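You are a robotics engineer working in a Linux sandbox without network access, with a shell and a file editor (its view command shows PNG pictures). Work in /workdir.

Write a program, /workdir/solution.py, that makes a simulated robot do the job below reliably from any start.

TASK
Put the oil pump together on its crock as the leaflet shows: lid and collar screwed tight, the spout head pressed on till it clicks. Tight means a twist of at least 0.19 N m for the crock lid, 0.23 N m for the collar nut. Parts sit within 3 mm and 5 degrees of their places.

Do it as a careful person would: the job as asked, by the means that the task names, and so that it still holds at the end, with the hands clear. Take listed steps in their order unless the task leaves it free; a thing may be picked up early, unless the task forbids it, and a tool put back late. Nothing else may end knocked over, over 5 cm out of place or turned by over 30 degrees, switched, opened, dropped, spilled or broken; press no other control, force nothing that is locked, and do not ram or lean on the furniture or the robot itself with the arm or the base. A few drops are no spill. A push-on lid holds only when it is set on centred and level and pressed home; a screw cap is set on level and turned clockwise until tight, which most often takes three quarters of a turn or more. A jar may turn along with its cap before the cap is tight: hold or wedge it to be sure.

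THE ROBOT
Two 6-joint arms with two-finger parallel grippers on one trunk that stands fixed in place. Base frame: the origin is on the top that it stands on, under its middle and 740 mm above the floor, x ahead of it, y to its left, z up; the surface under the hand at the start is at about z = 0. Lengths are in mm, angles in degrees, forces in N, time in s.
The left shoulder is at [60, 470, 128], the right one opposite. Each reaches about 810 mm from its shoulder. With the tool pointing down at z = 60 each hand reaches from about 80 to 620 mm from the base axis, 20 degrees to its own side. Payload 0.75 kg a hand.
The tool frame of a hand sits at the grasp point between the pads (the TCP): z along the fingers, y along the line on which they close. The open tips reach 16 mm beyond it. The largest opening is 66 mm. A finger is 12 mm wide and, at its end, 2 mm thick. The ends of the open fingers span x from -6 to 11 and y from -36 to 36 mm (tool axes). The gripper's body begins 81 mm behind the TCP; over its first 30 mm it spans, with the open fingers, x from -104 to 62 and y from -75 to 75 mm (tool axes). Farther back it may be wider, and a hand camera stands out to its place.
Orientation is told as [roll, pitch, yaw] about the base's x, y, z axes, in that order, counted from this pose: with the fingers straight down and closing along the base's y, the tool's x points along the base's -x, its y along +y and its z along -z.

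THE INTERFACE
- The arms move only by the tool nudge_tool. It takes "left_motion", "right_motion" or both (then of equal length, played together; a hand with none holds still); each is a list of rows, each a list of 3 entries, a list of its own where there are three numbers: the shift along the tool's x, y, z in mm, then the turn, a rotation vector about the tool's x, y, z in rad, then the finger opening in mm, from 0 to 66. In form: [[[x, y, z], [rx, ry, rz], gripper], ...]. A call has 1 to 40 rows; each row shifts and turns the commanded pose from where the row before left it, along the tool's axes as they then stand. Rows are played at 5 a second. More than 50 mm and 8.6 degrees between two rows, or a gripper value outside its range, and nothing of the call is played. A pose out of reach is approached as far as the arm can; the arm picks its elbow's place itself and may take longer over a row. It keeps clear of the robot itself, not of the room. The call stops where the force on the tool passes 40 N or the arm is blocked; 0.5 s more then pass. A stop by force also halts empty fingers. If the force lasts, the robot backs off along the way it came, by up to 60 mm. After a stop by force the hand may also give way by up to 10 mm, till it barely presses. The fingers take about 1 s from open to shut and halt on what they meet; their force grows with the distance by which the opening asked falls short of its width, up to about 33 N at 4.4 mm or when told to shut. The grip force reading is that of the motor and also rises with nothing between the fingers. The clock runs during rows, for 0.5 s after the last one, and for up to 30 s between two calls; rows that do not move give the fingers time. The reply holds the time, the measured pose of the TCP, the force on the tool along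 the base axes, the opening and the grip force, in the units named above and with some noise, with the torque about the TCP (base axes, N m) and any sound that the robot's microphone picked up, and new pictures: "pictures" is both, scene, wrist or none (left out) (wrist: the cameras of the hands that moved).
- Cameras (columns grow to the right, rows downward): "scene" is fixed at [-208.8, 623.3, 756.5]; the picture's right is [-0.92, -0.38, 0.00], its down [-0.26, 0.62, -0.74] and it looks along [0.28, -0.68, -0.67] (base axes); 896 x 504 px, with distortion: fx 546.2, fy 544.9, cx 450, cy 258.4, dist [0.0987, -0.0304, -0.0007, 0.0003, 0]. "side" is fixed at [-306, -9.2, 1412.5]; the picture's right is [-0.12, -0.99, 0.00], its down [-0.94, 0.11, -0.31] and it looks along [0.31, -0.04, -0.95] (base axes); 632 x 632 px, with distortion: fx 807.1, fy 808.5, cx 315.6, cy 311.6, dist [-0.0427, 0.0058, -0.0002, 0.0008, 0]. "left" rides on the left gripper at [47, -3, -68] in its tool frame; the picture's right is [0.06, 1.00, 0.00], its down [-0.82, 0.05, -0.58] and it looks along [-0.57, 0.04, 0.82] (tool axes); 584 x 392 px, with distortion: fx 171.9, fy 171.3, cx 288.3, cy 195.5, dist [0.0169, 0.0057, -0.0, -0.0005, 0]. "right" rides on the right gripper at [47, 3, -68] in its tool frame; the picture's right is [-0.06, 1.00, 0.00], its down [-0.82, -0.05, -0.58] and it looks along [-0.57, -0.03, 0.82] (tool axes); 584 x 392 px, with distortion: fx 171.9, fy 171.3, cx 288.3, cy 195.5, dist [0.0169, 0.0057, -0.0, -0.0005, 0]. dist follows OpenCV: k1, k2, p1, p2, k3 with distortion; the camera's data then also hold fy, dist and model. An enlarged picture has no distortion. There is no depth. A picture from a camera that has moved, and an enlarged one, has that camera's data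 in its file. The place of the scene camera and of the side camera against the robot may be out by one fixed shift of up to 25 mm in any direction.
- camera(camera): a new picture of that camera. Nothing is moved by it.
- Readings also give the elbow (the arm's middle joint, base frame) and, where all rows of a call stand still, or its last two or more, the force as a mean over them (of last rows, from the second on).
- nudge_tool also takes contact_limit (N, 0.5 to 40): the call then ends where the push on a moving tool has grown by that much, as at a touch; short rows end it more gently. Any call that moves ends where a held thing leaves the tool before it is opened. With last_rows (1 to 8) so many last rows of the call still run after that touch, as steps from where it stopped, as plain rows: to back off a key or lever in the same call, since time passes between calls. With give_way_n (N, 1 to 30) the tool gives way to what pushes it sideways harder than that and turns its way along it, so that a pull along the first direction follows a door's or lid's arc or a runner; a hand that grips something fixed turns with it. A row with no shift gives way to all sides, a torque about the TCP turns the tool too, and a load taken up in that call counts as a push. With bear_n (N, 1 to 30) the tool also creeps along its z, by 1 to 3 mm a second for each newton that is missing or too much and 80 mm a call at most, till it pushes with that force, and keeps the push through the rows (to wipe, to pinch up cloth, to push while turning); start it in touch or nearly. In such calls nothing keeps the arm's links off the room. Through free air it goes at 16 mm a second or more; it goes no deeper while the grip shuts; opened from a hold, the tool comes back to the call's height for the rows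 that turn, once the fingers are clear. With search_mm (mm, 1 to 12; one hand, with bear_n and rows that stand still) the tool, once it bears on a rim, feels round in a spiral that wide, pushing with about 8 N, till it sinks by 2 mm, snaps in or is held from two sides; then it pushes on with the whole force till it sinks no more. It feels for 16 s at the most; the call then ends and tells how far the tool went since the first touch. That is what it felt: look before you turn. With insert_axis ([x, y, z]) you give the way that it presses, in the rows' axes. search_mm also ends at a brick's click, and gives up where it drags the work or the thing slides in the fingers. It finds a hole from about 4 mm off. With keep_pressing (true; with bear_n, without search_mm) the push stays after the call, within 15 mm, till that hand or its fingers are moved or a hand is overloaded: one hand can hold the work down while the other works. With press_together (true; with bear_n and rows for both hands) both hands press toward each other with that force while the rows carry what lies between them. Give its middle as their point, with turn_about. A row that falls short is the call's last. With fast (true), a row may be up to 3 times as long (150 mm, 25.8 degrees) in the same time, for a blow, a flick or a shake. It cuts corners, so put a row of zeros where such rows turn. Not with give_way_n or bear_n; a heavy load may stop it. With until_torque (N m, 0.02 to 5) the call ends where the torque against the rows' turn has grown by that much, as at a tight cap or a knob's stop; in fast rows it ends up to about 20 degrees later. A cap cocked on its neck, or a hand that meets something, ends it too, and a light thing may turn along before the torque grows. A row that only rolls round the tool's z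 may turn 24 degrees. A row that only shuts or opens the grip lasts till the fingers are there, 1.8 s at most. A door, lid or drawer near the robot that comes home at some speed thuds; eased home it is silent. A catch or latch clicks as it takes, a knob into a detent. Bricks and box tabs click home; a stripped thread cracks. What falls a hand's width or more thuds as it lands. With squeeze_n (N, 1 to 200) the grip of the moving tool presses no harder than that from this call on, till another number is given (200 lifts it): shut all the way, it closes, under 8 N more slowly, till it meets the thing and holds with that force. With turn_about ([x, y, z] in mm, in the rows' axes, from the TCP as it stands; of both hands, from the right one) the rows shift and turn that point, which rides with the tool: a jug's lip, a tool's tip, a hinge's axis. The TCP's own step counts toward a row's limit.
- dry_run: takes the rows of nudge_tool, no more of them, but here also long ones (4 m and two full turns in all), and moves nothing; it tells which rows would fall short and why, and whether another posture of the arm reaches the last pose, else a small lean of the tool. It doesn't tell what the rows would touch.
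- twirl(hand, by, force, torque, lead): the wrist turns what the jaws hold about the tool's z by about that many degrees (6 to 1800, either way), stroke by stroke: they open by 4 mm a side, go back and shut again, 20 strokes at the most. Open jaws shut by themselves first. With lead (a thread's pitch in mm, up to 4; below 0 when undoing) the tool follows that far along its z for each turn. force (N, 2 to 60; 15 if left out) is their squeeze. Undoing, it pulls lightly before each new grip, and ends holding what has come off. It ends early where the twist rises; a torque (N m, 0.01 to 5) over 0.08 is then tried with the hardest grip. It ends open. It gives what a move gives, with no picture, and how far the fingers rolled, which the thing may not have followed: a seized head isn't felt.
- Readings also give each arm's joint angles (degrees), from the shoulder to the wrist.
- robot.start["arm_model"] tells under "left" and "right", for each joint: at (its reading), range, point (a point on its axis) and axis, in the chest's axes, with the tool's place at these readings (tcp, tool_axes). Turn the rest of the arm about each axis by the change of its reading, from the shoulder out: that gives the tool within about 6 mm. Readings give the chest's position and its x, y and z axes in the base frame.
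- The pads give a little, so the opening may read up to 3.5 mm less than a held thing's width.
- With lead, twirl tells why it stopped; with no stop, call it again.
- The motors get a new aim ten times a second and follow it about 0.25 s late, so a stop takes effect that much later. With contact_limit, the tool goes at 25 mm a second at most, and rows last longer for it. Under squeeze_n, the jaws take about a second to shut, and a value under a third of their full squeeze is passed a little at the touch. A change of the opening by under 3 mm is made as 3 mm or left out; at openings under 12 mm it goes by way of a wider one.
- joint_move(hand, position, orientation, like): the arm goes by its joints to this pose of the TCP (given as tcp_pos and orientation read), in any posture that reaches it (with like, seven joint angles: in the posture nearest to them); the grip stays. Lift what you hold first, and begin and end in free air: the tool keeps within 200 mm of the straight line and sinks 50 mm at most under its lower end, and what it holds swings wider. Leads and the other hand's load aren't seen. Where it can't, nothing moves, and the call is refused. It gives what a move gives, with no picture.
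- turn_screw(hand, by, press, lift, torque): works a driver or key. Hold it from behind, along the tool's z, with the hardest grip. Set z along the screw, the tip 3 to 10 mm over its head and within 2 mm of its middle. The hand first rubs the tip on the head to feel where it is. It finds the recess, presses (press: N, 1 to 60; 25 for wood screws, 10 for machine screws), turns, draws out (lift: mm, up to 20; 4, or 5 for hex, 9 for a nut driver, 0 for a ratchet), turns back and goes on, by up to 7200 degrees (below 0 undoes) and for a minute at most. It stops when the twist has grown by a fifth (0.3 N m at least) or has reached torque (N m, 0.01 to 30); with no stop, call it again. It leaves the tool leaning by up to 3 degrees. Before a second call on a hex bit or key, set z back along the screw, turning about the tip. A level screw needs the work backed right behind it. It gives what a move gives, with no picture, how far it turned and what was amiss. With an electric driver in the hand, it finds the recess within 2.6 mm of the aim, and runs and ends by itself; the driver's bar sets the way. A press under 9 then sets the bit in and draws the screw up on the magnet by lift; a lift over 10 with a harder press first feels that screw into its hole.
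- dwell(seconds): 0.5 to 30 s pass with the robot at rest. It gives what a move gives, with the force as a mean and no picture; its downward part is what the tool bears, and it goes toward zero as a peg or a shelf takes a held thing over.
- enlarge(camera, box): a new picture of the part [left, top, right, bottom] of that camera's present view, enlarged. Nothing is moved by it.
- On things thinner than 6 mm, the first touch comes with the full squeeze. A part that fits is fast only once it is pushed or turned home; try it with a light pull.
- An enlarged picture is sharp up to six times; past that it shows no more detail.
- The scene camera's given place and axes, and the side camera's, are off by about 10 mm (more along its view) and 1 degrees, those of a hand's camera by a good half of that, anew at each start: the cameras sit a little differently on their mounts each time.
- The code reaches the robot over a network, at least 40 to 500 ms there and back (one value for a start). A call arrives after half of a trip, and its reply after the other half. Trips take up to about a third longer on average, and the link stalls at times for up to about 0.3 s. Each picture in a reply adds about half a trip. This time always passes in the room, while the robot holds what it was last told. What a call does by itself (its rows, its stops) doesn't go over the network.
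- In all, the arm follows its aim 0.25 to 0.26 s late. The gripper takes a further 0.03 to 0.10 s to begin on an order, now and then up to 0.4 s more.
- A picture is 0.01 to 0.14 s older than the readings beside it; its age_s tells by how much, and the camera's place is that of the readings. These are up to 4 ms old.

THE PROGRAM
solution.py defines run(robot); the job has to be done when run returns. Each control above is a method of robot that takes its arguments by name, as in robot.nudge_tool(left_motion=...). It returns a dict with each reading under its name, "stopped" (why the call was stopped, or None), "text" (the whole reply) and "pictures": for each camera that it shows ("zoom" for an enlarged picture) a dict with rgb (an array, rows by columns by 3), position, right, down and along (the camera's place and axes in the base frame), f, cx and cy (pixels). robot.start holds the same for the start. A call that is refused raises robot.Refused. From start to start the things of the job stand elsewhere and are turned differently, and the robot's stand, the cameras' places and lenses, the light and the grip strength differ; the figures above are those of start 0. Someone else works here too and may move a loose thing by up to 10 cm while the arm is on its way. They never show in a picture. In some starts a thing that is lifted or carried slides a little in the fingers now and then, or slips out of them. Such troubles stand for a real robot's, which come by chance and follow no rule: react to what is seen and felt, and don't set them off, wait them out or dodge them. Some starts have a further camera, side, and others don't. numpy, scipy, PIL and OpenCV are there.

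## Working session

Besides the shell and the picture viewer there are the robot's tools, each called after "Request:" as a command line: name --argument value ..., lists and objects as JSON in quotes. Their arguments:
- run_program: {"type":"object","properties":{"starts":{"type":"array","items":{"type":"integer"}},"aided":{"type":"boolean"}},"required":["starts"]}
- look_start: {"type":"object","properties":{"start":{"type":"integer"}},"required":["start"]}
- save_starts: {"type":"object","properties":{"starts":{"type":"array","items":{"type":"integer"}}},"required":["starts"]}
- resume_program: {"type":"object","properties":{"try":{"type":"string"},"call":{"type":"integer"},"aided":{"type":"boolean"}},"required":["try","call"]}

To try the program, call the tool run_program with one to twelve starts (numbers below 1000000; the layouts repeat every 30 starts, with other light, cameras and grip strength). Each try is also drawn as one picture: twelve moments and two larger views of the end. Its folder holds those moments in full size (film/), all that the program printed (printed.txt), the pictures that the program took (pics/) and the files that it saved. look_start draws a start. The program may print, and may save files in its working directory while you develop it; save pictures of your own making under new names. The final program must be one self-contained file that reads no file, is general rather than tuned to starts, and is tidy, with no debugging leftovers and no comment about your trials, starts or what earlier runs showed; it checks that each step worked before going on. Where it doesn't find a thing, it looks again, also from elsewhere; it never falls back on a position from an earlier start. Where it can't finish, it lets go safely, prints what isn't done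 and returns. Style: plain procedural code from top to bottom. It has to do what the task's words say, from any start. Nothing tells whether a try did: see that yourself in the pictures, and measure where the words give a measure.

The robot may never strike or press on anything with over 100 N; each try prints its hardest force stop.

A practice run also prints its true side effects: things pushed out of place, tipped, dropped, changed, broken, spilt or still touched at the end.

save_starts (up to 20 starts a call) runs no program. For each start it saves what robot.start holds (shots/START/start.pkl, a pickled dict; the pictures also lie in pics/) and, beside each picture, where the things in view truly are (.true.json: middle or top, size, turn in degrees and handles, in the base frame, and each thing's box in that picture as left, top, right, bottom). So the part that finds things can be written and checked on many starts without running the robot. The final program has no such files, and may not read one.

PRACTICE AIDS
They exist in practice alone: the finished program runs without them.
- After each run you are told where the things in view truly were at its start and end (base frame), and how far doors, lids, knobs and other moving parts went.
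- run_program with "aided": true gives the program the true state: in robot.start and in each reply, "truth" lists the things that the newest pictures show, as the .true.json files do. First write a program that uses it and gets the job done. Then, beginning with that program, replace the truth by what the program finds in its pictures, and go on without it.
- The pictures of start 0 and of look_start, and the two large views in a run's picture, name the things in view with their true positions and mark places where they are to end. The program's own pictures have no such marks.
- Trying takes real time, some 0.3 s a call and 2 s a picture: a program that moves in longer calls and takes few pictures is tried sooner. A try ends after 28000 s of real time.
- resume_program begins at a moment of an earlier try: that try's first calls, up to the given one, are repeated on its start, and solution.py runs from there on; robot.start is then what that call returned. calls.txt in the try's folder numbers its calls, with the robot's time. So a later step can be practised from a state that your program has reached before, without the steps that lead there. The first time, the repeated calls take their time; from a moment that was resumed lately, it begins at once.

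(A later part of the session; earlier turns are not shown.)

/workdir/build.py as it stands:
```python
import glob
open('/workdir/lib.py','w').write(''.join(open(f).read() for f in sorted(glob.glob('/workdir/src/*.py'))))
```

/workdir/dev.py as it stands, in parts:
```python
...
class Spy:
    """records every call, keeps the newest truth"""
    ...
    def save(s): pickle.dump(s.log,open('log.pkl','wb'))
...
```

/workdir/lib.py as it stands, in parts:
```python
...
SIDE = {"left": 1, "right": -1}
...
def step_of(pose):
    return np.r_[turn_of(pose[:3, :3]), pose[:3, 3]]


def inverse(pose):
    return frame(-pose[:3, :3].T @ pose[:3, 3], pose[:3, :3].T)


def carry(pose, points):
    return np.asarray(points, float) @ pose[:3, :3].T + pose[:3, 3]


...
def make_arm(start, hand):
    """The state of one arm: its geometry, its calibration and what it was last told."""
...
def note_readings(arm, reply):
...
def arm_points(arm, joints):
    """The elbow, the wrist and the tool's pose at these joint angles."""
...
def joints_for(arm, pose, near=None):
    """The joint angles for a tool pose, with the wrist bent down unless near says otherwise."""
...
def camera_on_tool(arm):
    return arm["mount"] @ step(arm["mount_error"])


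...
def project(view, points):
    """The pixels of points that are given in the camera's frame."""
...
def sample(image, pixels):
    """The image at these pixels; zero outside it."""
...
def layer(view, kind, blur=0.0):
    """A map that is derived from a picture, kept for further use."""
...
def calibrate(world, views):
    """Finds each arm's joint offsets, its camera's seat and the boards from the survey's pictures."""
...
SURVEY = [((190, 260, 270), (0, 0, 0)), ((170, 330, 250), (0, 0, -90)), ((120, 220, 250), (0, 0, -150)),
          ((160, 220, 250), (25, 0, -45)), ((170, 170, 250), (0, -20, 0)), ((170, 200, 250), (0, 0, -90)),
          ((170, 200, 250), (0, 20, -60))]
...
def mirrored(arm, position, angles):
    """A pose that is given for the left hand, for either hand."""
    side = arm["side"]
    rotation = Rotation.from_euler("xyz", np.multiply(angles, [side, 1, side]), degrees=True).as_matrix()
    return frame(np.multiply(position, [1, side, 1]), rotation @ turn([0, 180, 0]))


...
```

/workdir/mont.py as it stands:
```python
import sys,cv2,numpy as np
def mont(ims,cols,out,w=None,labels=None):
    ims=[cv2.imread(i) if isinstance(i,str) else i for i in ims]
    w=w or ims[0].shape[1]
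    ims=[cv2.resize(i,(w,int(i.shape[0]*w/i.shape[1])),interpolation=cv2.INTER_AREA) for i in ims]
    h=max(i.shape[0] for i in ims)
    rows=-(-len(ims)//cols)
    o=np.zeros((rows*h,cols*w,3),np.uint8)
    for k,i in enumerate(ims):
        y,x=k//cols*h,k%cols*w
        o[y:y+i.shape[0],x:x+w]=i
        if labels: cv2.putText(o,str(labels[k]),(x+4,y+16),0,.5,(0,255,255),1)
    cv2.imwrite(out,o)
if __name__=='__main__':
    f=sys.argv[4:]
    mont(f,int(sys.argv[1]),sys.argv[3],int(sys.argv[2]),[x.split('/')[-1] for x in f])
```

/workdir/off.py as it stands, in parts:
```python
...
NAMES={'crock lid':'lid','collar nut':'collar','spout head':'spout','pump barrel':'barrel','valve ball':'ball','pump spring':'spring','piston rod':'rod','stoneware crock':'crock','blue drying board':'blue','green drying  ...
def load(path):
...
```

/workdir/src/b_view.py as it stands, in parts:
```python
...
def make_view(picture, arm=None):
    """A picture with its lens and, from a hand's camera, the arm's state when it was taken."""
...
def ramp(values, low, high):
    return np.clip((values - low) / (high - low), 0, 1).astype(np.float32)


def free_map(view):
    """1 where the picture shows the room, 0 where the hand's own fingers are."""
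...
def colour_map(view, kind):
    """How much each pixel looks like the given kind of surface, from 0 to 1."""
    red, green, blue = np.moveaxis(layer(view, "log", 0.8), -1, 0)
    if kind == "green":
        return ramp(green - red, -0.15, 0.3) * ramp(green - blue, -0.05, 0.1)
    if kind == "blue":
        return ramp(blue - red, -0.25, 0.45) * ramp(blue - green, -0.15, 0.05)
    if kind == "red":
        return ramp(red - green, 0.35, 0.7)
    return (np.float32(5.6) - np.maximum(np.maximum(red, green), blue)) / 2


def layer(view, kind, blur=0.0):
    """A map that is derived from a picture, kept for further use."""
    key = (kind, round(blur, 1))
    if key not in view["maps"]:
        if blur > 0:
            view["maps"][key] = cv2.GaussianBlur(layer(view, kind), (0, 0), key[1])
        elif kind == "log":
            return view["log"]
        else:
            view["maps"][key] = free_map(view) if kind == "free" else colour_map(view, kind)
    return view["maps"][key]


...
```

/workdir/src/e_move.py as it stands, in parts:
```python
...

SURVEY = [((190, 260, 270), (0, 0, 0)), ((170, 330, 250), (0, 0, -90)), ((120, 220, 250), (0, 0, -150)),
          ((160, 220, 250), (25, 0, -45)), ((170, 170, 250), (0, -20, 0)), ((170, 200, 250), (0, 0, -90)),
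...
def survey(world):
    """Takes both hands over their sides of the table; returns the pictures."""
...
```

View /workdir/v/a.png

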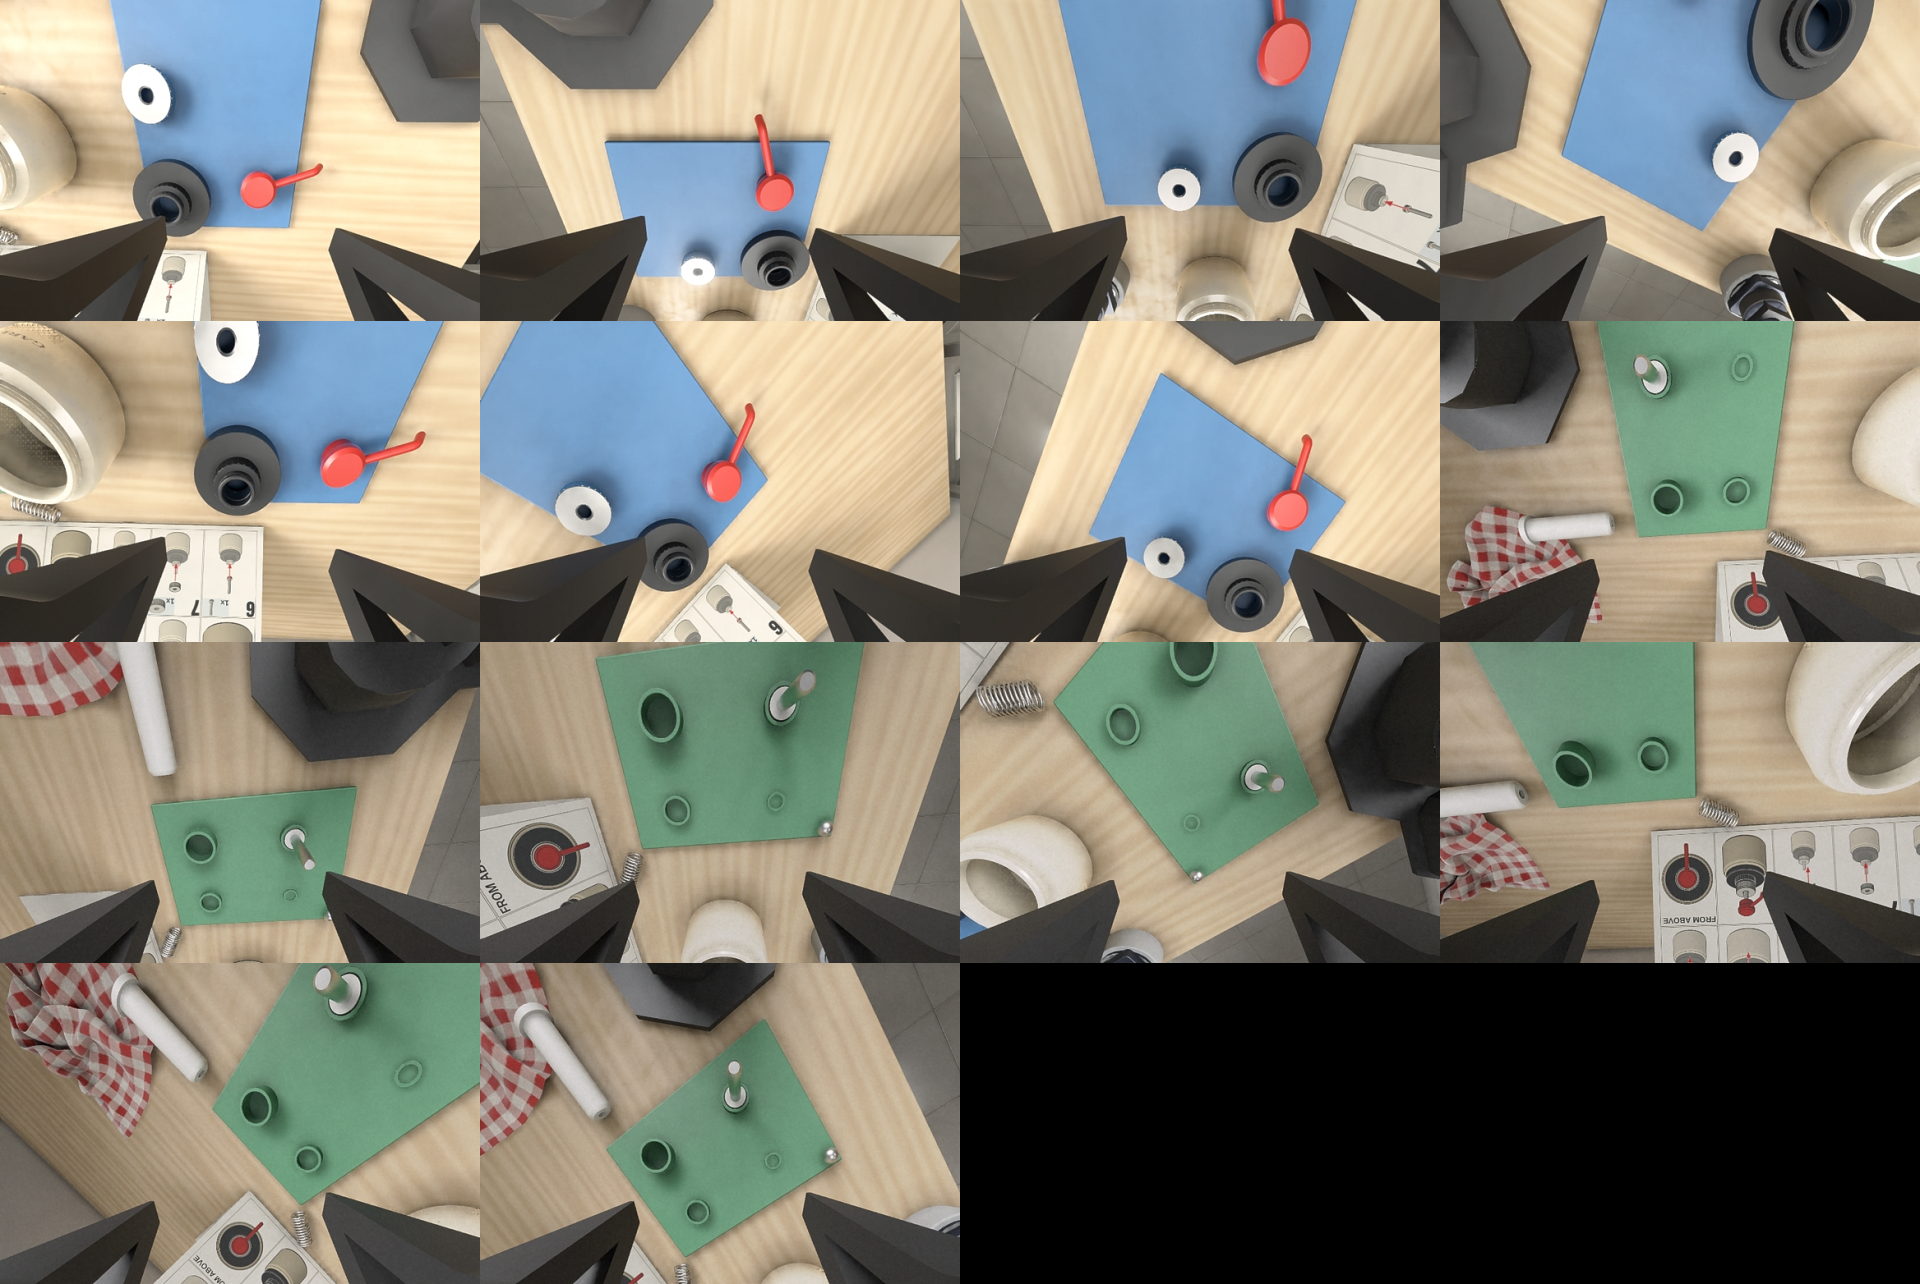

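```bash
cd /workdir; cat > t.py <<'E'
from off import *
w,views,T=pickle.load(open('v/c17.pkl','rb')); a=w['arms']['left']; v0=views[0]
def cover(S,z):
    xs,ys=np.arange(-50,400,50.),np.arange(-50,500,50.)
    grid=np.stack(np.broadcast_arrays(xs[None],ys[:,None],z),-1); cnt=0
    for p,an in S:
        l=carry(inverse(mirrored(a,p,an)@camera_on_tool(a)),grid); cnt=cnt+sample(layer(v0,'free'),project(v0,l))*(l[...,2]>20)
    return [str(int(y)).rjust(4)+' '+' '.join('%2d'%round(c) for c in r) for y,r in zip(ys,cnt)]
S=[((190, 260, 290), (0, 0, 0)), ((170, 330, 270), (0, 0, -90)), ((120, 220, 260), (0, 0, -150)),
          ((160, 220, 250), (25, 0, -45)), ((170, 170, 250), (0, -20, 0)), ((170, 200, 250), (0, 0, -90)),
          ((170, 200, 250), (0, 20, -60)),((40,230,300),(0,0,-100)),((60,190,310),(0,0,-20)),((250,370,300),(0,0,-60)),((260,160,300),(0,0,-60))]
for r in zip(cover(SURVEY,15.),cover(SURVEY,120.),cover(S,15.),cover(S,120.)): print(' | '.join(r))
for p,an in S: print(joints_for(a,mirrored(a,p,an)).round(0), arm_points(a,joints_for(a,mirrored(a,p,an)))[0].round())
E
python t.py
```

```text
 -50  0  1  1  1  2  3  2  3  2 |  -50  0  0  0  0  0  0  0  1  0 |  -50  2  3  4  4  4  4  5  5  4 |  -50  0  0  1  1  0  0  0  2  0
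   0  1  1  2  1  2  4  4  3  1 |    0  0  0  0  0  0  1  1  1  0 |    0  3  3  5  4  5  4  6  5  3 |    0  0  1  1  1  1  1  2  3  1
  50  2  1  2  2  5  4  4  4  2 |   50  0  0  1  1  2  3  3  1  0 |   50  4  4  5  6  9  7  7 10  7 |   50  2  2  3  3  5  6  5  2  1
 100  3  3  2  5  7  6  6  4  3 |  100  0  1  1  1  5  4  3  1  1 |  100  5  7  6  8 10  9 10  9  7 |  100  2  4  3  4  7  6  5  3  2
 150  3  3  3  6  7  6  7  6  3 |  150  0  3  3  2  5  5  4  2  3 |  150  5  6  7 10 10  9 11 10  7 |  150  2  5  5  7  9  9  9  4  4
 200  3  3  4  6  7  7  7  6  4 |  200  1  3  3  6  7  7  6  4  4 |  200  5  6  7 10 11 10 11 10  7 |  200  2  5  5  9 10 10 10  6  6
 250  3  4  4  6  7  7  6  5  5 |  250  1  1  3  5  7  7  5  4  3 |  250  5  7  7  9 10 11 10  9  8 |  250  2  3  5  8 10  9  8  7  5
 300  2  4  4  6  7  7  6  6  6 |  300  0  1  3  4  6  5  5  4  3 |  300  3  7  7  9 10 10  9  8  9 |  300  1  3  5  7  9  7  6  6  5
 350  2  3  3  4  6  5  5  5  5 |  350  0  2  2  3  3  5  5  4  2 |  350  3  6  6  6  8  7  6  6  7 |  350  1  3  3  5  5  7  6  5  4
 400  2  2  2  4  3  5  5  4  5 |  400  0  0  1  2  2  4  2  3  2 |  400  2  3  3  6  5  7  7  6  6 |  400  0  0  1  3  4  6  4  4  3
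 450  0  0  1  2  2  2  4  4  3 |  450  0  0  0  0  0  1  2  1  1 |  450  1  1  2  3  4  5  7  6  4 |  450  0  0  0  0  1  2  3  2  2
[ 58. -20.  99.  -0. 101.  58.] [ 35. 510. 430.]
[ 52. -34. 112.   0. 101. -38.] [-12. 561. 411.]
[ 76. -19. 104.   0.  95. -74.] [ 50. 510. 431.]
[ 83.  -9.  99. -20. 104.  35.] [ 61. 458. 434.]
[ 82. -11. 100. -20.  88.  82.] [ 60. 467. 434.]
[ 68. -13. 100.   0.  93. -22.] [ 57. 477. 434.]
[ 66.  -0.  88.   2. 112.   7.] [ 84. 415. 428.]
[ 95. -21.  97.   0. 104.  -5.] [ 64. 521. 430.]
[ 90. -13.  89.  -0. 105.  70.] [ 60. 480. 434.]
[ 28. -26. 101.   0. 105. -32.] [ -7. 505. 424.]
[ 57.   4.  72.   0. 105.  -3.] [103. 404. 424.]
```

```bash
cd /workdir; python - <<'E'
s=open('src/e_move.py').read()
a=s.index('SURVEY = ['); b=s.index('WIDE =')
s=s[:a]+'''SURVEY = [((260, 180, 300), (0, 0, -45)), ((190, 260, 290), (0, 0, 0)), ((250, 370, 300), (0, 0, -60)),
          ((170, 330, 270), (0, 0, -90)), ((120, 220, 260), (0, 0, -150)), ((40, 230, 300), (0, 0, -100)),
          ((60, 190, 310), (0, 0, -20)), ((160, 220, 250), (25, 0, -45)), ((170, 170, 250), (0, -20, 0)),
          ((170, 200, 250), (0, 0, -90)), ((170, 200, 250), (0, 20, -60))]
'''+s[b:]
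open('src/e_move.py','w').write(s)
E
python build.py
cat > solution.py <<'E'
import sys; sys.path.insert(0,'/workdir')
from dev import *
def run(robot):
    spy=Spy(robot); world={'robot':spy,'arms':{h:make_arm(robot.start,h) for h in SIDE},'things':{}}
    V=survey(world); spy.save()
E
```

```text
(no output)
```

Request:
run_program --starts '[0,2,3,4,5,6,9,12,14,15,17,19]' --aided true

```text
start 0: the program ran to its end; ended at 53 s after 34 calls; force stops 0; side effects: none; picture: runs/018_start0/film.png
truly, at the start (base frame, mm): pump barrel middle [71.0, -350.0, 60.0], turned -38.0 degrees; valve ball middle [156.0, -165.0, 17.0], turned 26.0 degrees; pump spring middle [267.0, -188.0, 34.0], turned -82.0 degrees; piston rod middle [119.0, -278.0, 56.0], turned -95.0 degrees; crock lid middle [252.0, 157.0, 31.0], turned 111.0 degrees; collar nut middle [23.0, 155.0, 16.0], turned 78.0 degrees; spout head middle [50.0, 314.0, 25.0], turned -177.0 degrees; oil pump leaflet middle [434.0, -51.0, 133.0], turned -92.0 degrees; napkin middle [362.0, -571.0, 16.0], its own corners [[402.0, -603.0, 1.0], [350.0, -662.0, 16.0], [258.0, -541.0, 1.0], [460.0, -445.0, 1.0]], 34% lying open; stoneware crock middle [187.0, -20.0, 54.0], turned -90.0 degrees; blue drying board middle [167.0, 220.0, 4.0], turned -90.0 degrees; green drying board middle [171.0, -241.0, 15.0], turned -93.0 degrees
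truly, at the end (base frame, mm): pump barrel middle [71.0, -350.0, 60.0], turned -38.0 degrees; valve ball middle [156.0, -165.0, 17.0], turned 26.0 degrees; pump spring middle [267.0, -188.0, 34.0], turned -82.0 degrees; piston rod middle [119.0, -278.0, 56.0], turned -95.0 degrees; crock lid middle [252.0, 157.0, 31.0], turned 111.0 degrees; collar nut middle [23.0, 155.0, 16.0], turned 78.0 degrees; spout head middle [50.0, 314.0, 25.0], turned -177.0 degrees; blue drying board middle [167.0, 220.0, 4.0], turned -90.0 degrees; green drying board middle [171.0, -241.0, 15.0], turned -93.0 degrees; stoneware crock middle [187.0, -20.0, 54.0], turned -90.0 degrees; oil pump leaflet middle [434.0, -51.0, 133.0], turned -92.0 degrees

start 2: the program ran to its end; ended at 35 s after 34 calls; force stops 0; side effects: none; picture: runs/018_start2/film.png
truly, at the start (base frame, mm): pump barrel middle [65.0, -248.0, 68.0], turned 0.0 degrees; valve ball middle [181.0, -193.0, 17.0], turned 105.0 degrees; pump spring middle [232.0, -205.0, 34.0], turned -90.0 degrees; piston rod middle [117.0, -290.0, 56.0], turned -90.0 degrees; crock lid middle [223.0, 122.0, 31.0], turned -26.0 degrees; collar nut middle [23.0, 164.0, 16.0], turned -150.0 degrees; spout head middle [249.0, 287.0, 25.0], turned 139.0 degrees; oil pump leaflet middle [436.0, -15.0, 133.0], turned -88.0 degrees; stoneware crock middle [187.0, -20.0, 54.0], turned -90.0 degrees; blue drying board middle [167.0, 220.0, 4.0], turned -90.0 degrees; green drying board middle [167.0, -250.0, 15.0], turned -90.0 degrees; napkin middle [362.0, -571.0, 16.0], its own corners [[402.0, -603.0, 1.0], [350.0, -662.0, 16.0], [258.0, -541.0, 1.0], [460.0, -445.0, 1.0]], 34% lying open
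truly, at the end (base frame, mm): pump barrel middle [65.0, -248.0, 68.0], turned 0.0 degrees; valve ball middle [181.0, -193.0, 17.0], turned 105.0 degrees; pump spring middle [232.0, -205.0, 34.0], turned -90.0 degrees; piston rod middle [117.0, -290.0, 56.0], turned -90.0 degrees; crock lid middle [223.0, 122.0, 31.0], turned -26.0 degrees; collar nut middle [23.0, 164.0, 16.0], turned -150.0 degrees; spout head middle [249.0, 287.0, 25.0], turned 139.0 degrees; blue drying board middle [167.0, 220.0, 4.0], turned -90.0 degrees; green drying board middle [167.0, -250.0, 15.0], turned -90.0 degrees; stoneware crock middle [187.0, -20.0, 54.0], turned -90.0 degrees; oil pump leaflet middle [436.0, -15.0, 133.0], turned -88.0 degrees

start 3: the program ran to its end; ended at 37 s after 34 calls; force stops 0; side effects: none; picture: runs/018_start3/film.png
truly, at the start (base frame, mm): pump barrel middle [49.0, -223.0, 68.0], turned 72.0 degrees; valve ball middle [117.0, -205.0, 17.0], turned -90.0 degrees; pump spring middle [266.0, -180.0, 34.0], turned 40.0 degrees; piston rod middle [117.0, -290.0, 56.0], turned -90.0 degrees; crock lid middle [225.0, 186.0, 31.0], turned -170.0 degrees; collar nut middle [104.0, 88.0, 11.0], turned -90.0 degrees; spout head middle [4.0, 277.0, 17.0], turned -120.0 degrees; oil pump leaflet middle [439.0, 55.0, 133.0], turned -98.0 degrees; stoneware crock middle [187.0, -20.0, 54.0], turned -90.0 degrees; blue drying board middle [167.0, 220.0, 4.0], turned -90.0 degrees; green drying board middle [167.0, -250.0, 15.0], turned -90.0 degrees
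truly, at the end (base frame, mm): pump barrel middle [49.0, -223.0, 68.0], turned 72.0 degrees; valve ball middle [117.0, -205.0, 17.0], turned -90.0 degrees; pump spring middle [266.0, -180.0, 34.0], turned 40.0 degrees; piston rod middle [117.0, -290.0, 56.0], turned -90.0 degrees; crock lid middle [225.0, 186.0, 31.0], turned -170.0 degrees; collar nut middle [104.0, 88.0, 11.0], turned -90.0 degrees; spout head middle [4.0, 277.0, 17.0], turned -120.0 degrees; blue drying board middle [167.0, 220.0, 4.0], turned -90.0 degrees; green drying board middle [167.0, -250.0, 15.0], turned -90.0 degrees; stoneware crock middle [187.0, -20.0, 54.0], turned -90.0 degrees; oil pump leaflet middle [439.0, 55.0, 133.0], turned -98.0 degrees

start 4: the program ran to its end; ended at 30 s after 34 calls; force stops 0; side effects: none; picture: runs/018_start4/film.png
truly, at the start (base frame, mm): pump barrel middle [221.0, -374.0, 60.0], turned -91.0 degrees; valve ball middle [156.0, -167.0, 17.0], turned 74.0 degrees; pump spring middle [13.0, -139.0, 12.0], turned -99.0 degrees; piston rod middle [105.0, -264.0, 56.0], turned -93.0 degrees; crock lid middle [242.0, 137.0, 31.0], turned 15.0 degrees; collar nut middle [112.0, 138.0, 19.0], turned 173.0 degrees; spout head middle [153.0, 302.0, 25.0], turned 80.0 degrees; oil pump leaflet middle [443.0, -5.0, 133.0], turned -95.0 degrees; stoneware crock middle [187.0, -20.0, 54.0], turned -90.0 degrees; green drying board middle [157.0, -227.0, 15.0], turned -93.0 degrees; blue drying board middle [171.0, 229.0, 4.0], turned -93.0 degrees
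truly, at the end (base frame, mm): pump barrel middle [221.0, -374.0, 60.0], turned -91.0 degrees; valve ball middle [156.0, -167.0, 17.0], turned 74.0 degrees; pump spring middle [13.0, -139.0, 12.0], turned -99.0 degrees; piston rod middle [105.0, -264.0, 56.0], turned -93.0 degrees; crock lid middle [242.0, 137.0, 31.0], turned 15.0 degrees; collar nut middle [112.0, 138.0, 19.0], turned 173.0 degrees; spout head middle [153.0, 302.0, 25.0], turned 80.0 degrees; blue drying board middle [171.0, 229.0, 4.0], turned -93.0 degrees; green drying board middle [157.0, -227.0, 15.0], turned -93.0 degrees; stoneware crock middle [187.0, -20.0, 54.0], turned -90.0 degrees; oil pump leaflet middle [443.0, -5.0, 133.0], turned -95.0 degrees

start 5: the program ran to its end; ended at 30 s after 34 calls; force stops 0; side effects: none; picture: runs/018_start5/film.png
truly, at the start (base frame, mm): pump barrel middle [27.0, -328.0, 68.0], turned 167.0 degrees; valve ball middle [15.0, -154.0, 9.0], turned 102.0 degrees; pump spring middle [237.0, -151.0, 26.0], turned 72.0 degrees; piston rod middle [79.0, -298.0, 56.0], turned -92.0 degrees; crock lid middle [177.0, 220.0, 31.0], turned -90.0 degrees; collar nut middle [218.0, 107.0, 17.0], turned 53.0 degrees; spout head middle [6.0, 273.0, 25.0], turned -113.0 degrees; oil pump leaflet middle [378.0, 11.0, 133.0], turned -90.0 degrees; stoneware crock middle [137.0, -20.0, 54.0], turned -90.0 degrees; green drying board middle [130.0, -260.0, 15.0], turned -92.0 degrees; blue drying board middle [117.0, 220.0, 4.0], turned -90.0 degrees
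truly, at the end (base frame, mm): pump barrel middle [27.0, -328.0, 68.0], turned 167.0 degrees; valve ball middle [15.0, -154.0, 9.0], turned 102.0 degrees; pump spring middle [237.0, -151.0, 26.0], turned 72.0 degrees; piston rod middle [79.0, -298.0, 56.0], turned -92.0 degrees; crock lid middle [177.0, 220.0, 31.0], turned -90.0 degrees; collar nut middle [218.0, 107.0, 17.0], turned 53.0 degrees; spout head middle [6.0, 273.0, 25.0], turned -113.0 degrees; blue drying board middle [117.0, 220.0, 4.0], turned -90.0 degrees; green drying board middle [130.0, -260.0, 15.0], turned -92.0 degrees; stoneware crock middle [137.0, -20.0, 54.0], turned -90.0 degrees; oil pump leaflet middle [378.0, 11.0, 133.0], turned -90.0 degrees

start 6: the program ran to its end; ended at 34 s after 34 calls; force stops 0; side effects: none; picture: runs/018_start6/film.png
truly, at the start (base frame, mm): pump barrel middle [-23.0, -339.0, 15.0], turned -84.0 degrees; valve ball middle [136.0, -155.0, 9.0], turned -104.0 degrees; pump spring middle [63.0, -150.0, 11.0], turned 7.0 degrees; piston rod middle [115.0, -307.0, 56.0], turned -84.0 degrees; crock lid middle [175.0, 123.0, 30.0], turned 108.0 degrees; collar nut middle [82.0, 238.0, 19.0], turned -81.0 degrees; spout head middle [228.0, 364.0, 17.0], turned 72.0 degrees; oil pump leaflet middle [436.0, -57.0, 133.0], turned -89.0 degrees; stoneware crock middle [187.0, -20.0, 54.0], turned -90.0 degrees; green drying board middle [160.0, -262.0, 15.0], turned -84.0 degrees; blue drying board middle [125.0, 227.0, 4.0], turned -86.0 degrees
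truly, at the end (base frame, mm): pump barrel middle [-23.0, -339.0, 15.0], turned -84.0 degrees; valve ball middle [136.0, -155.0, 9.0], turned -104.0 degrees; pump spring middle [63.0, -150.0, 11.0], turned 7.0 degrees; piston rod middle [115.0, -307.0, 56.0], turned -84.0 degrees; crock lid middle [175.0, 123.0, 30.0], turned 108.0 degrees; collar nut middle [82.0, 238.0, 19.0], turned -81.0 degrees; spout head middle [228.0, 364.0, 17.0], turned 72.0 degrees; blue drying board middle [125.0, 227.0, 4.0], turned -86.0 degrees; green drying board middle [160.0, -262.0, 15.0], turned -84.0 degrees; stoneware crock middle [187.0, -20.0, 54.0], turned -90.0 degrees; oil pump leaflet middle [436.0, -57.0, 133.0], turned -89.0 degrees

start 9: the program ran to its end; ended at 30 s after 34 calls; force stops 0; side effects: none; picture: runs/018_start9/film.png
truly, at the start (base frame, mm): pump barrel middle [255.0, -213.0, 68.0], turned 39.0 degrees; valve ball middle [145.0, -172.0, 17.0], turned -61.0 degrees; pump spring middle [16.0, -203.0, 11.0], turned 98.0 degrees; piston rod middle [137.0, -302.0, 56.0], turned -77.0 degrees; crock lid middle [224.0, 198.0, 31.0], turned 125.0 degrees; collar nut middle [108.0, 164.0, 19.0], turned 77.0 degrees; spout head middle [18.0, 287.0, 17.0], turned -26.0 degrees; oil pump leaflet middle [443.0, -24.0, 133.0], turned -92.0 degrees; stoneware crock middle [187.0, -20.0, 54.0], turned -90.0 degrees; blue drying board middle [167.0, 220.0, 4.0], turned -90.0 degrees; green drying board middle [177.0, -252.0, 15.0], turned -77.0 degrees
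truly, at the end (base frame, mm): pump barrel middle [255.0, -213.0, 68.0], turned 39.0 degrees; valve ball middle [145.0, -172.0, 17.0], turned -61.0 degrees; pump spring middle [16.0, -203.0, 11.0], turned 98.0 degrees; piston rod middle [137.0, -302.0, 56.0], turned -77.0 degrees; crock lid middle [224.0, 198.0, 31.0], turned 125.0 degrees; collar nut middle [108.0, 164.0, 19.0], turned 77.0 degrees; spout head middle [18.0, 287.0, 17.0], turned -26.0 degrees; blue drying board middle [167.0, 220.0, 4.0], turned -90.0 degrees; green drying board middle [177.0, -252.0, 15.0], turned -77.0 degrees; stoneware crock middle [187.0, -20.0, 54.0], turned -90.0 degrees; oil pump leaflet middle [443.0, -24.0, 133.0], turned -92.0 degrees

start 12: the program ran to its end; ended at 36 s after 34 calls; force stops 0; side effects: none; picture: runs/018_start12/film.png
truly, at the start (base frame, mm): pump barrel middle [-17.0, -329.0, 15.0], turned -85.0 degrees; valve ball middle [80.0, -188.0, 17.0], turned 11.0 degrees; pump spring middle [232.0, -205.0, 34.0], turned -90.0 degrees; piston rod middle [117.0, -290.0, 56.0], turned -90.0 degrees; crock lid middle [224.0, 127.0, 31.0], turned 113.0 degrees; collar nut middle [101.0, 199.0, 19.0], turned 105.0 degrees; spout head middle [195.0, 300.0, 25.0], turned 151.0 degrees; oil pump leaflet middle [435.0, 63.0, 133.0], turned -84.0 degrees; stoneware crock middle [187.0, -20.0, 54.0], turned -90.0 degrees; green drying board middle [167.0, -250.0, 15.0], turned -90.0 degrees; blue drying board middle [167.0, 220.0, 4.0], turned -90.0 degrees
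truly, at the end (base frame, mm): pump barrel middle [-17.0, -329.0, 15.0], turned -85.0 degrees; valve ball middle [80.0, -188.0, 17.0], turned 11.0 degrees; pump spring middle [232.0, -205.0, 34.0], turned -90.0 degrees; piston rod middle [117.0, -290.0, 56.0], turned -90.0 degrees; crock lid middle [224.0, 127.0, 31.0], turned 113.0 degrees; collar nut middle [101.0, 199.0, 19.0], turned 105.0 degrees; spout head middle [195.0, 300.0, 25.0], turned 151.0 degrees; green drying board middle [167.0, -250.0, 15.0], turned -90.0 degrees; blue drying board middle [167.0, 220.0, 4.0], turned -90.0 degrees; stoneware crock middle [187.0, -20.0, 54.0], turned -90.0 degrees; oil pump leaflet middle [435.0, 63.0, 133.0], turned -84.0 degrees

start 14: the program ran to its end; ended at 39 s after 34 calls; force stops 0; side effects: none; picture: runs/018_start14/film.png
truly, at the start (base frame, mm): pump barrel middle [273.0, -375.0, 60.0], turned 162.0 degrees; valve ball middle [78.0, -164.0, 17.0], turned -100.0 degrees; pump spring middle [324.0, -202.0, 12.0], turned -95.0 degrees; piston rod middle [117.0, -290.0, 56.0], turned -90.0 degrees; crock lid middle [178.0, 126.0, 31.0], turned 6.0 degrees; collar nut middle [41.0, 167.0, 19.0], turned -179.0 degrees; spout head middle [57.0, 284.0, 25.0], turned 106.0 degrees; oil pump leaflet middle [445.0, -79.0, 133.0], turned -85.0 degrees; stoneware crock middle [187.0, -20.0, 54.0], turned -90.0 degrees; blue drying board middle [145.0, 203.0, 4.0], turned -97.0 degrees; napkin middle [362.0, -571.0, 16.0], its own corners [[402.0, -603.0, 1.0], [350.0, -662.0, 16.0], [258.0, -541.0, 1.0], [460.0, -445.0, 1.0]], 34% lying open; green drying board middle [167.0, -250.0, 15.0], turned -90.0 degrees
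truly, at the end (base frame, mm): pump barrel middle [273.0, -375.0, 60.0], turned 162.0 degrees; valve ball middle [78.0, -164.0, 17.0], turned -100.0 degrees; pump spring middle [324.0, -202.0, 12.0], turned -95.0 degrees; piston rod middle [117.0, -290.0, 56.0], turned -90.0 degrees; crock lid middle [178.0, 126.0, 31.0], turned 6.0 degrees; collar nut middle [41.0, 167.0, 19.0], turned -179.0 degrees; spout head middle [57.0, 284.0, 25.0], turned 106.0 degrees; blue drying board middle [145.0, 203.0, 4.0], turned -97.0 degrees; green drying board middle [167.0, -250.0, 15.0], turned -90.0 degrees; stoneware crock middle [187.0, -20.0, 54.0], turned -90.0 degrees; oil pump leaflet middle [445.0, -79.0, 133.0], turned -85.0 degrees

start 15: the program ran to its end; ended at 32 s after 34 calls; force stops 0; side effects: none; picture: runs/018_start15/film.png
truly, at the start (base frame, mm): pump barrel middle [270.0, -368.0, 60.0], turned -165.0 degrees; valve ball middle [74.0, -178.0, 17.0], turned -29.0 degrees; pump spring middle [232.0, -205.0, 34.0], turned -90.0 degrees; piston rod middle [117.0, -290.0, 56.0], turned -90.0 degrees; crock lid middle [213.0, 167.0, 31.0], turned 19.0 degrees; collar nut middle [32.0, 178.0, 17.0], turned -153.0 degrees; spout head middle [2.0, 305.0, 15.0], turned -131.0 degrees; oil pump leaflet middle [439.0, -17.0, 133.0], turned -95.0 degrees; stoneware crock middle [187.0, -20.0, 54.0], turned -90.0 degrees; green drying board middle [167.0, -250.0, 15.0], turned -90.0 degrees; blue drying board middle [169.0, 221.0, 4.0], turned -86.0 degrees
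truly, at the end (base frame, mm): pump barrel middle [270.0, -368.0, 60.0], turned -165.0 degrees; valve ball middle [74.0, -178.0, 17.0], turned -29.0 degrees; pump spring middle [232.0, -205.0, 34.0], turned -90.0 degrees; piston rod middle [117.0, -290.0, 56.0], turned -90.0 degrees; crock lid middle [213.0, 167.0, 31.0], turned 19.0 degrees; collar nut middle [32.0, 178.0, 17.0], turned -153.0 degrees; spout head middle [2.0, 305.0, 15.0], turned -131.0 degrees; blue drying board middle [169.0, 221.0, 4.0], turned -86.0 degrees; green drying board middle [167.0, -250.0, 15.0], turned -90.0 degrees; stoneware crock middle [187.0, -20.0, 54.0], turned -90.0 degrees; oil pump leaflet middle [439.0, -17.0, 133.0], turned -95.0 degrees

start 17: the program ran to its end; ended at 44 s after 34 calls; force stops 0; side effects: none; picture: runs/018_start17/film.png
truly, at the start (base frame, mm): pump barrel middle [261.0, -430.0, 18.0], turned -1.0 degrees; valve ball middle [60.0, -173.0, 17.0], turned 156.0 degrees; pump spring middle [309.0, -131.0, 11.0], turned 151.0 degrees; piston rod middle [117.0, -290.0, 56.0], turned -90.0 degrees; crock lid middle [254.0, 156.0, 31.0], turned -171.0 degrees; collar nut middle [138.0, 148.0, 19.0], turned 59.0 degrees; spout head middle [224.0, 298.0, 25.0], turned -161.0 degrees; oil pump leaflet middle [434.0, -16.0, 133.0], turned -91.0 degrees; stoneware crock middle [187.0, -20.0, 54.0], turned -90.0 degrees; blue drying board middle [167.0, 220.0, 4.0], turned -90.0 degrees; green drying board middle [167.0, -250.0, 15.0], turned -90.0 degrees
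truly, at the end (base frame, mm): pump barrel middle [261.0, -430.0, 18.0], turned -1.0 degrees; valve ball middle [60.0, -173.0, 17.0], turned 156.0 degrees; pump spring middle [309.0, -131.0, 11.0], turned 151.0 degrees; piston rod middle [117.0, -290.0, 56.0], turned -90.0 degrees; crock lid middle [254.0, 156.0, 31.0], turned -171.0 degrees; collar nut middle [138.0, 148.0, 19.0], turned 59.0 degrees; spout head middle [224.0, 298.0, 25.0], turned -161.0 degrees; blue drying board middle [167.0, 220.0, 4.0], turned -90.0 degrees; green drying board middle [167.0, -250.0, 15.0], turned -90.0 degrees; stoneware crock middle [187.0, -20.0, 54.0], turned -90.0 degrees; oil pump leaflet middle [434.0, -16.0, 133.0], turned -91.0 degrees

start 19: the program ran to its end; ended at 43 s after 34 calls; force stops 0; side effects: none; picture: runs/018_start19/film.png
truly, at the start (base frame, mm): pump barrel middle [232.0, -375.0, 60.0], turned 166.0 degrees; valve ball middle [93.0, -175.0, 17.0], turned -179.0 degrees; pump spring middle [276.0, -163.0, 34.0], turned -64.0 degrees; piston rod middle [117.0, -290.0, 56.0], turned -90.0 degrees; crock lid middle [223.0, 222.0, 31.0], turned -96.0 degrees; collar nut middle [89.0, 148.0, 19.0], turned 175.0 degrees; spout head middle [216.0, 316.0, 25.0], turned -103.0 degrees; oil pump leaflet middle [437.0, -110.0, 133.0], turned -86.0 degrees; stoneware crock middle [187.0, -20.0, 54.0], turned -90.0 degrees; blue drying board middle [164.0, 228.0, 4.0], turned -96.0 degrees; green drying board middle [167.0, -250.0, 15.0], turned -90.0 degrees
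truly, at the end (base frame, mm): pump barrel middle [232.0, -375.0, 60.0], turned 166.0 degrees; valve ball middle [93.0, -175.0, 17.0], turned -179.0 degrees; pump spring middle [276.0, -163.0, 34.0], turned -64.0 degrees; piston rod middle [117.0, -290.0, 56.0], turned -90.0 degrees; crock lid middle [223.0, 222.0, 31.0], turned -96.0 degrees; collar nut middle [89.0, 148.0, 19.0], turned 175.0 degrees; spout head middle [216.0, 316.0, 25.0], turned -103.0 degrees; blue drying board middle [164.0, 228.0, 4.0], turned -96.0 degrees; green drying board middle [167.0, -250.0, 15.0], turned -90.0 degrees; stoneware crock middle [187.0, -20.0, 54.0], turned -90.0 degrees; oil pump leaflet middle [437.0, -110.0, 133.0], turned -86.0 degrees
```

```bash
cd /workdir; rm v/c*.pkl; python - <<'E'
s=open('src/b_view.py').read()
s=s.replace('''    if kind == "red":
        return ramp(red - green, 0.35, 0.7)
''','''    if kind == "red":
        return ramp(red - green, 0.35, 0.7)
    if kind == "grey":
        return ramp(np.abs(red - blue) + np.abs(2 * green - red - blue), 0.35, 0.15)
''')
s=s.replace('''def layer(view, kind, blur=0.0):''','''def grain_map(view):
    """The direction and the strength of the edge at each pixel, as the three entries of a tensor."""
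    dx, dy = (cv2.Sobel(layer(view, "log", 0.8), -1, *order) / 8 for order in ((1, 0), (0, 1)))
    tensor = np.stack([dx * dx, dx * dy, dy * dy], -1).sum(2)
    return tensor * (layer(view, "free") / (tensor[..., 0] + tensor[..., 2] + 0.05 ** 2))[..., None]


def layer(view, kind, blur=0.0):''')
s=s.replace('''            view["maps"][key] = free_map(view) if kind == "free" else colour_map(view, kind)''','''            view["maps"][key] = free_map(view) if kind == "free" else grain_map(view) if kind == "grain" else colour_map(view, kind)''')
open('src/b_view.py','w').write(s)
E
cat >> off.py <<'E'
def load2(path):
    log=pickle.load(open(path,'rb')); st=log[0][2]
    arms={h:make_arm(st,h) for h in SIDE}; views=[]; T={}
    for n,k,r in log:
        for t in r.get('truth',[]) or []: T[NAMES.get(t['name'],t['name'])]=t
        if 'left_tcp_pos' in r:
            for a in arms.values(): note_readings(a,r)
        if n=='enlarge' and k['camera'] in arms: views.append(make_view(r['pictures']['zoom'],arms[k['camera']]))
    return st,arms,views,T
SS=[0,2,3,4,5,6,9,12,14,15,17,19]
def data(s):
    import os
    st,arms,views,T=load2(f'runs/018_start{s}/log.pkl'); w={'arms':arms,'things':{}}; f=f'v/cal{s}.pkl'
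    if not os.path.exists(f):
        calibrate(w,views); pickle.dump(({h:(a['offsets'],a['mount_error']) for h,a in arms.items()},w['things'],[v['slack'] for v in views]),open(f,'wb'))
    c,w['things'],sl=pickle.load(open(f,'rb'))
    for h in c: arms[h]['offsets'],arms[h]['mount_error']=c[h]
    for v,x in zip(views,sl): v['slack']=x; v['maps']={}
    return w,views,T
E
cat > t.py <<'E'
from off import *
for s in SS:
    t=time.time(); w,views,T=data(s)
    print(s,[(step_of(w['things'][b])[2:5]-np.r_[T[b]['yaw']+90,T[b]['centre'][:2]]).round(1) for b in('blue','green')],w['arms']['left']['offsets'].round(1),w['arms']['right']['offsets'].round(1),round(time.time()-t,1))
E
python t.py
```

```text
0 [array([ 0.5,  2.9, -2. ]), array([ 0.8,  6.5, -3.8])] [-1.4  0.1 -0.1  3.1  0.1 -0.7] [ 0.3 -0.7  0.  -2.3 -1.5  1.1] 2.4
2 [array([-0.4,  3.1, -2.7]), array([-0.4,  0. ,  6.9])] [ 0.3  0.1 -0.2  0.7 -1.1 -0.4] [-1.7 -0.5 -0.5  5.   0.4 -1.9] 2.3
3 [array([-0.4,  5.7, -0.9]), array([-0.5,  1.9, -5.5])] [-0.6 -0.3 -0.4  1.6 -0.7 -2.5] [-0.3  0.1 -0.5 -2.4  2.  -0.1] 2.2
4 [array([-0.7, -1.7, -4.7]), array([-1.1, -7.6,  2.6])] [ 0.4 -0.1 -0.5  1.7  0.  -2.2] [-1.1 -0.6  0.2  1.5  2.4  2.1] 2.2
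5 [array([-1.2,  1.3, -2. ]), array([ 0.2,  1.4, -1.2])] [-0.1 -0.2 -0.1  2.3 -1.4  0.9] [-0.6  0.1 -0.6  1.   0.3 -3. ] 2.2
6 [array([-0.6,  6.7, -1.3]), array([-0.6,  5.1, -4. ])] [-0.2  0.1 -0.1  0.9 -1.7  3.8] [ 0.7 -0.4  0.  -3.8 -0.9 -1.3] 2.2
9 [array([-0.1, -2. ,  0.4]), array([-0.6, -3.6, -0.8])] [ 0.5 -0.1 -0.  -1.8  0.5 -1. ] [-0.4 -0.3  0.1  0.2  1.3 -3.1] 2.1
12 [array([0.5, 3.6, 0.6]), array([ 0.4,  8.1, -1.3])] [-1.6 -0.1 -0.6  1.9  1.5 -0.1] [ 0.8  0.1 -0.3 -2.2 -1.2 -2.4] 2.3
14 [array([-0.2,  4.7,  3.5]), array([-0.1,  4.2,  0.3])] [ 0.8  0.6 -0.7 -3.6 -0.1  1.4] [-0.8 -0.2 -0.3  1.1 -0.4  3.1] 2.4
15 [array([-0.5, -0.1, -0.5]), array([-0.5, -3.2, -3.6])] [-0.3  0.2 -0.3  1.   0.8 -2.1] [-0.3 -0.2  0.1 -1.7  1.7 -2.3] 2.4
17 [array([-0.5,  3.3, -0.7]), array([-0.6, -1.1, -3.5])] [ 0.2 -0.2 -0.1  0.8 -1.3 -3.9] [-0.1 -0.1  0.1 -2.3  1.4  2. ] 2.4
19 [array([0.9, 2.1, 2. ]), array([ 0.7,  9.6, -0.1])] [-1.2  0.1  0.1  0.6  1.2 -0.9] [-0.5 -0.3 -0.4  1.9 -1.4  3. ] 2.5
```

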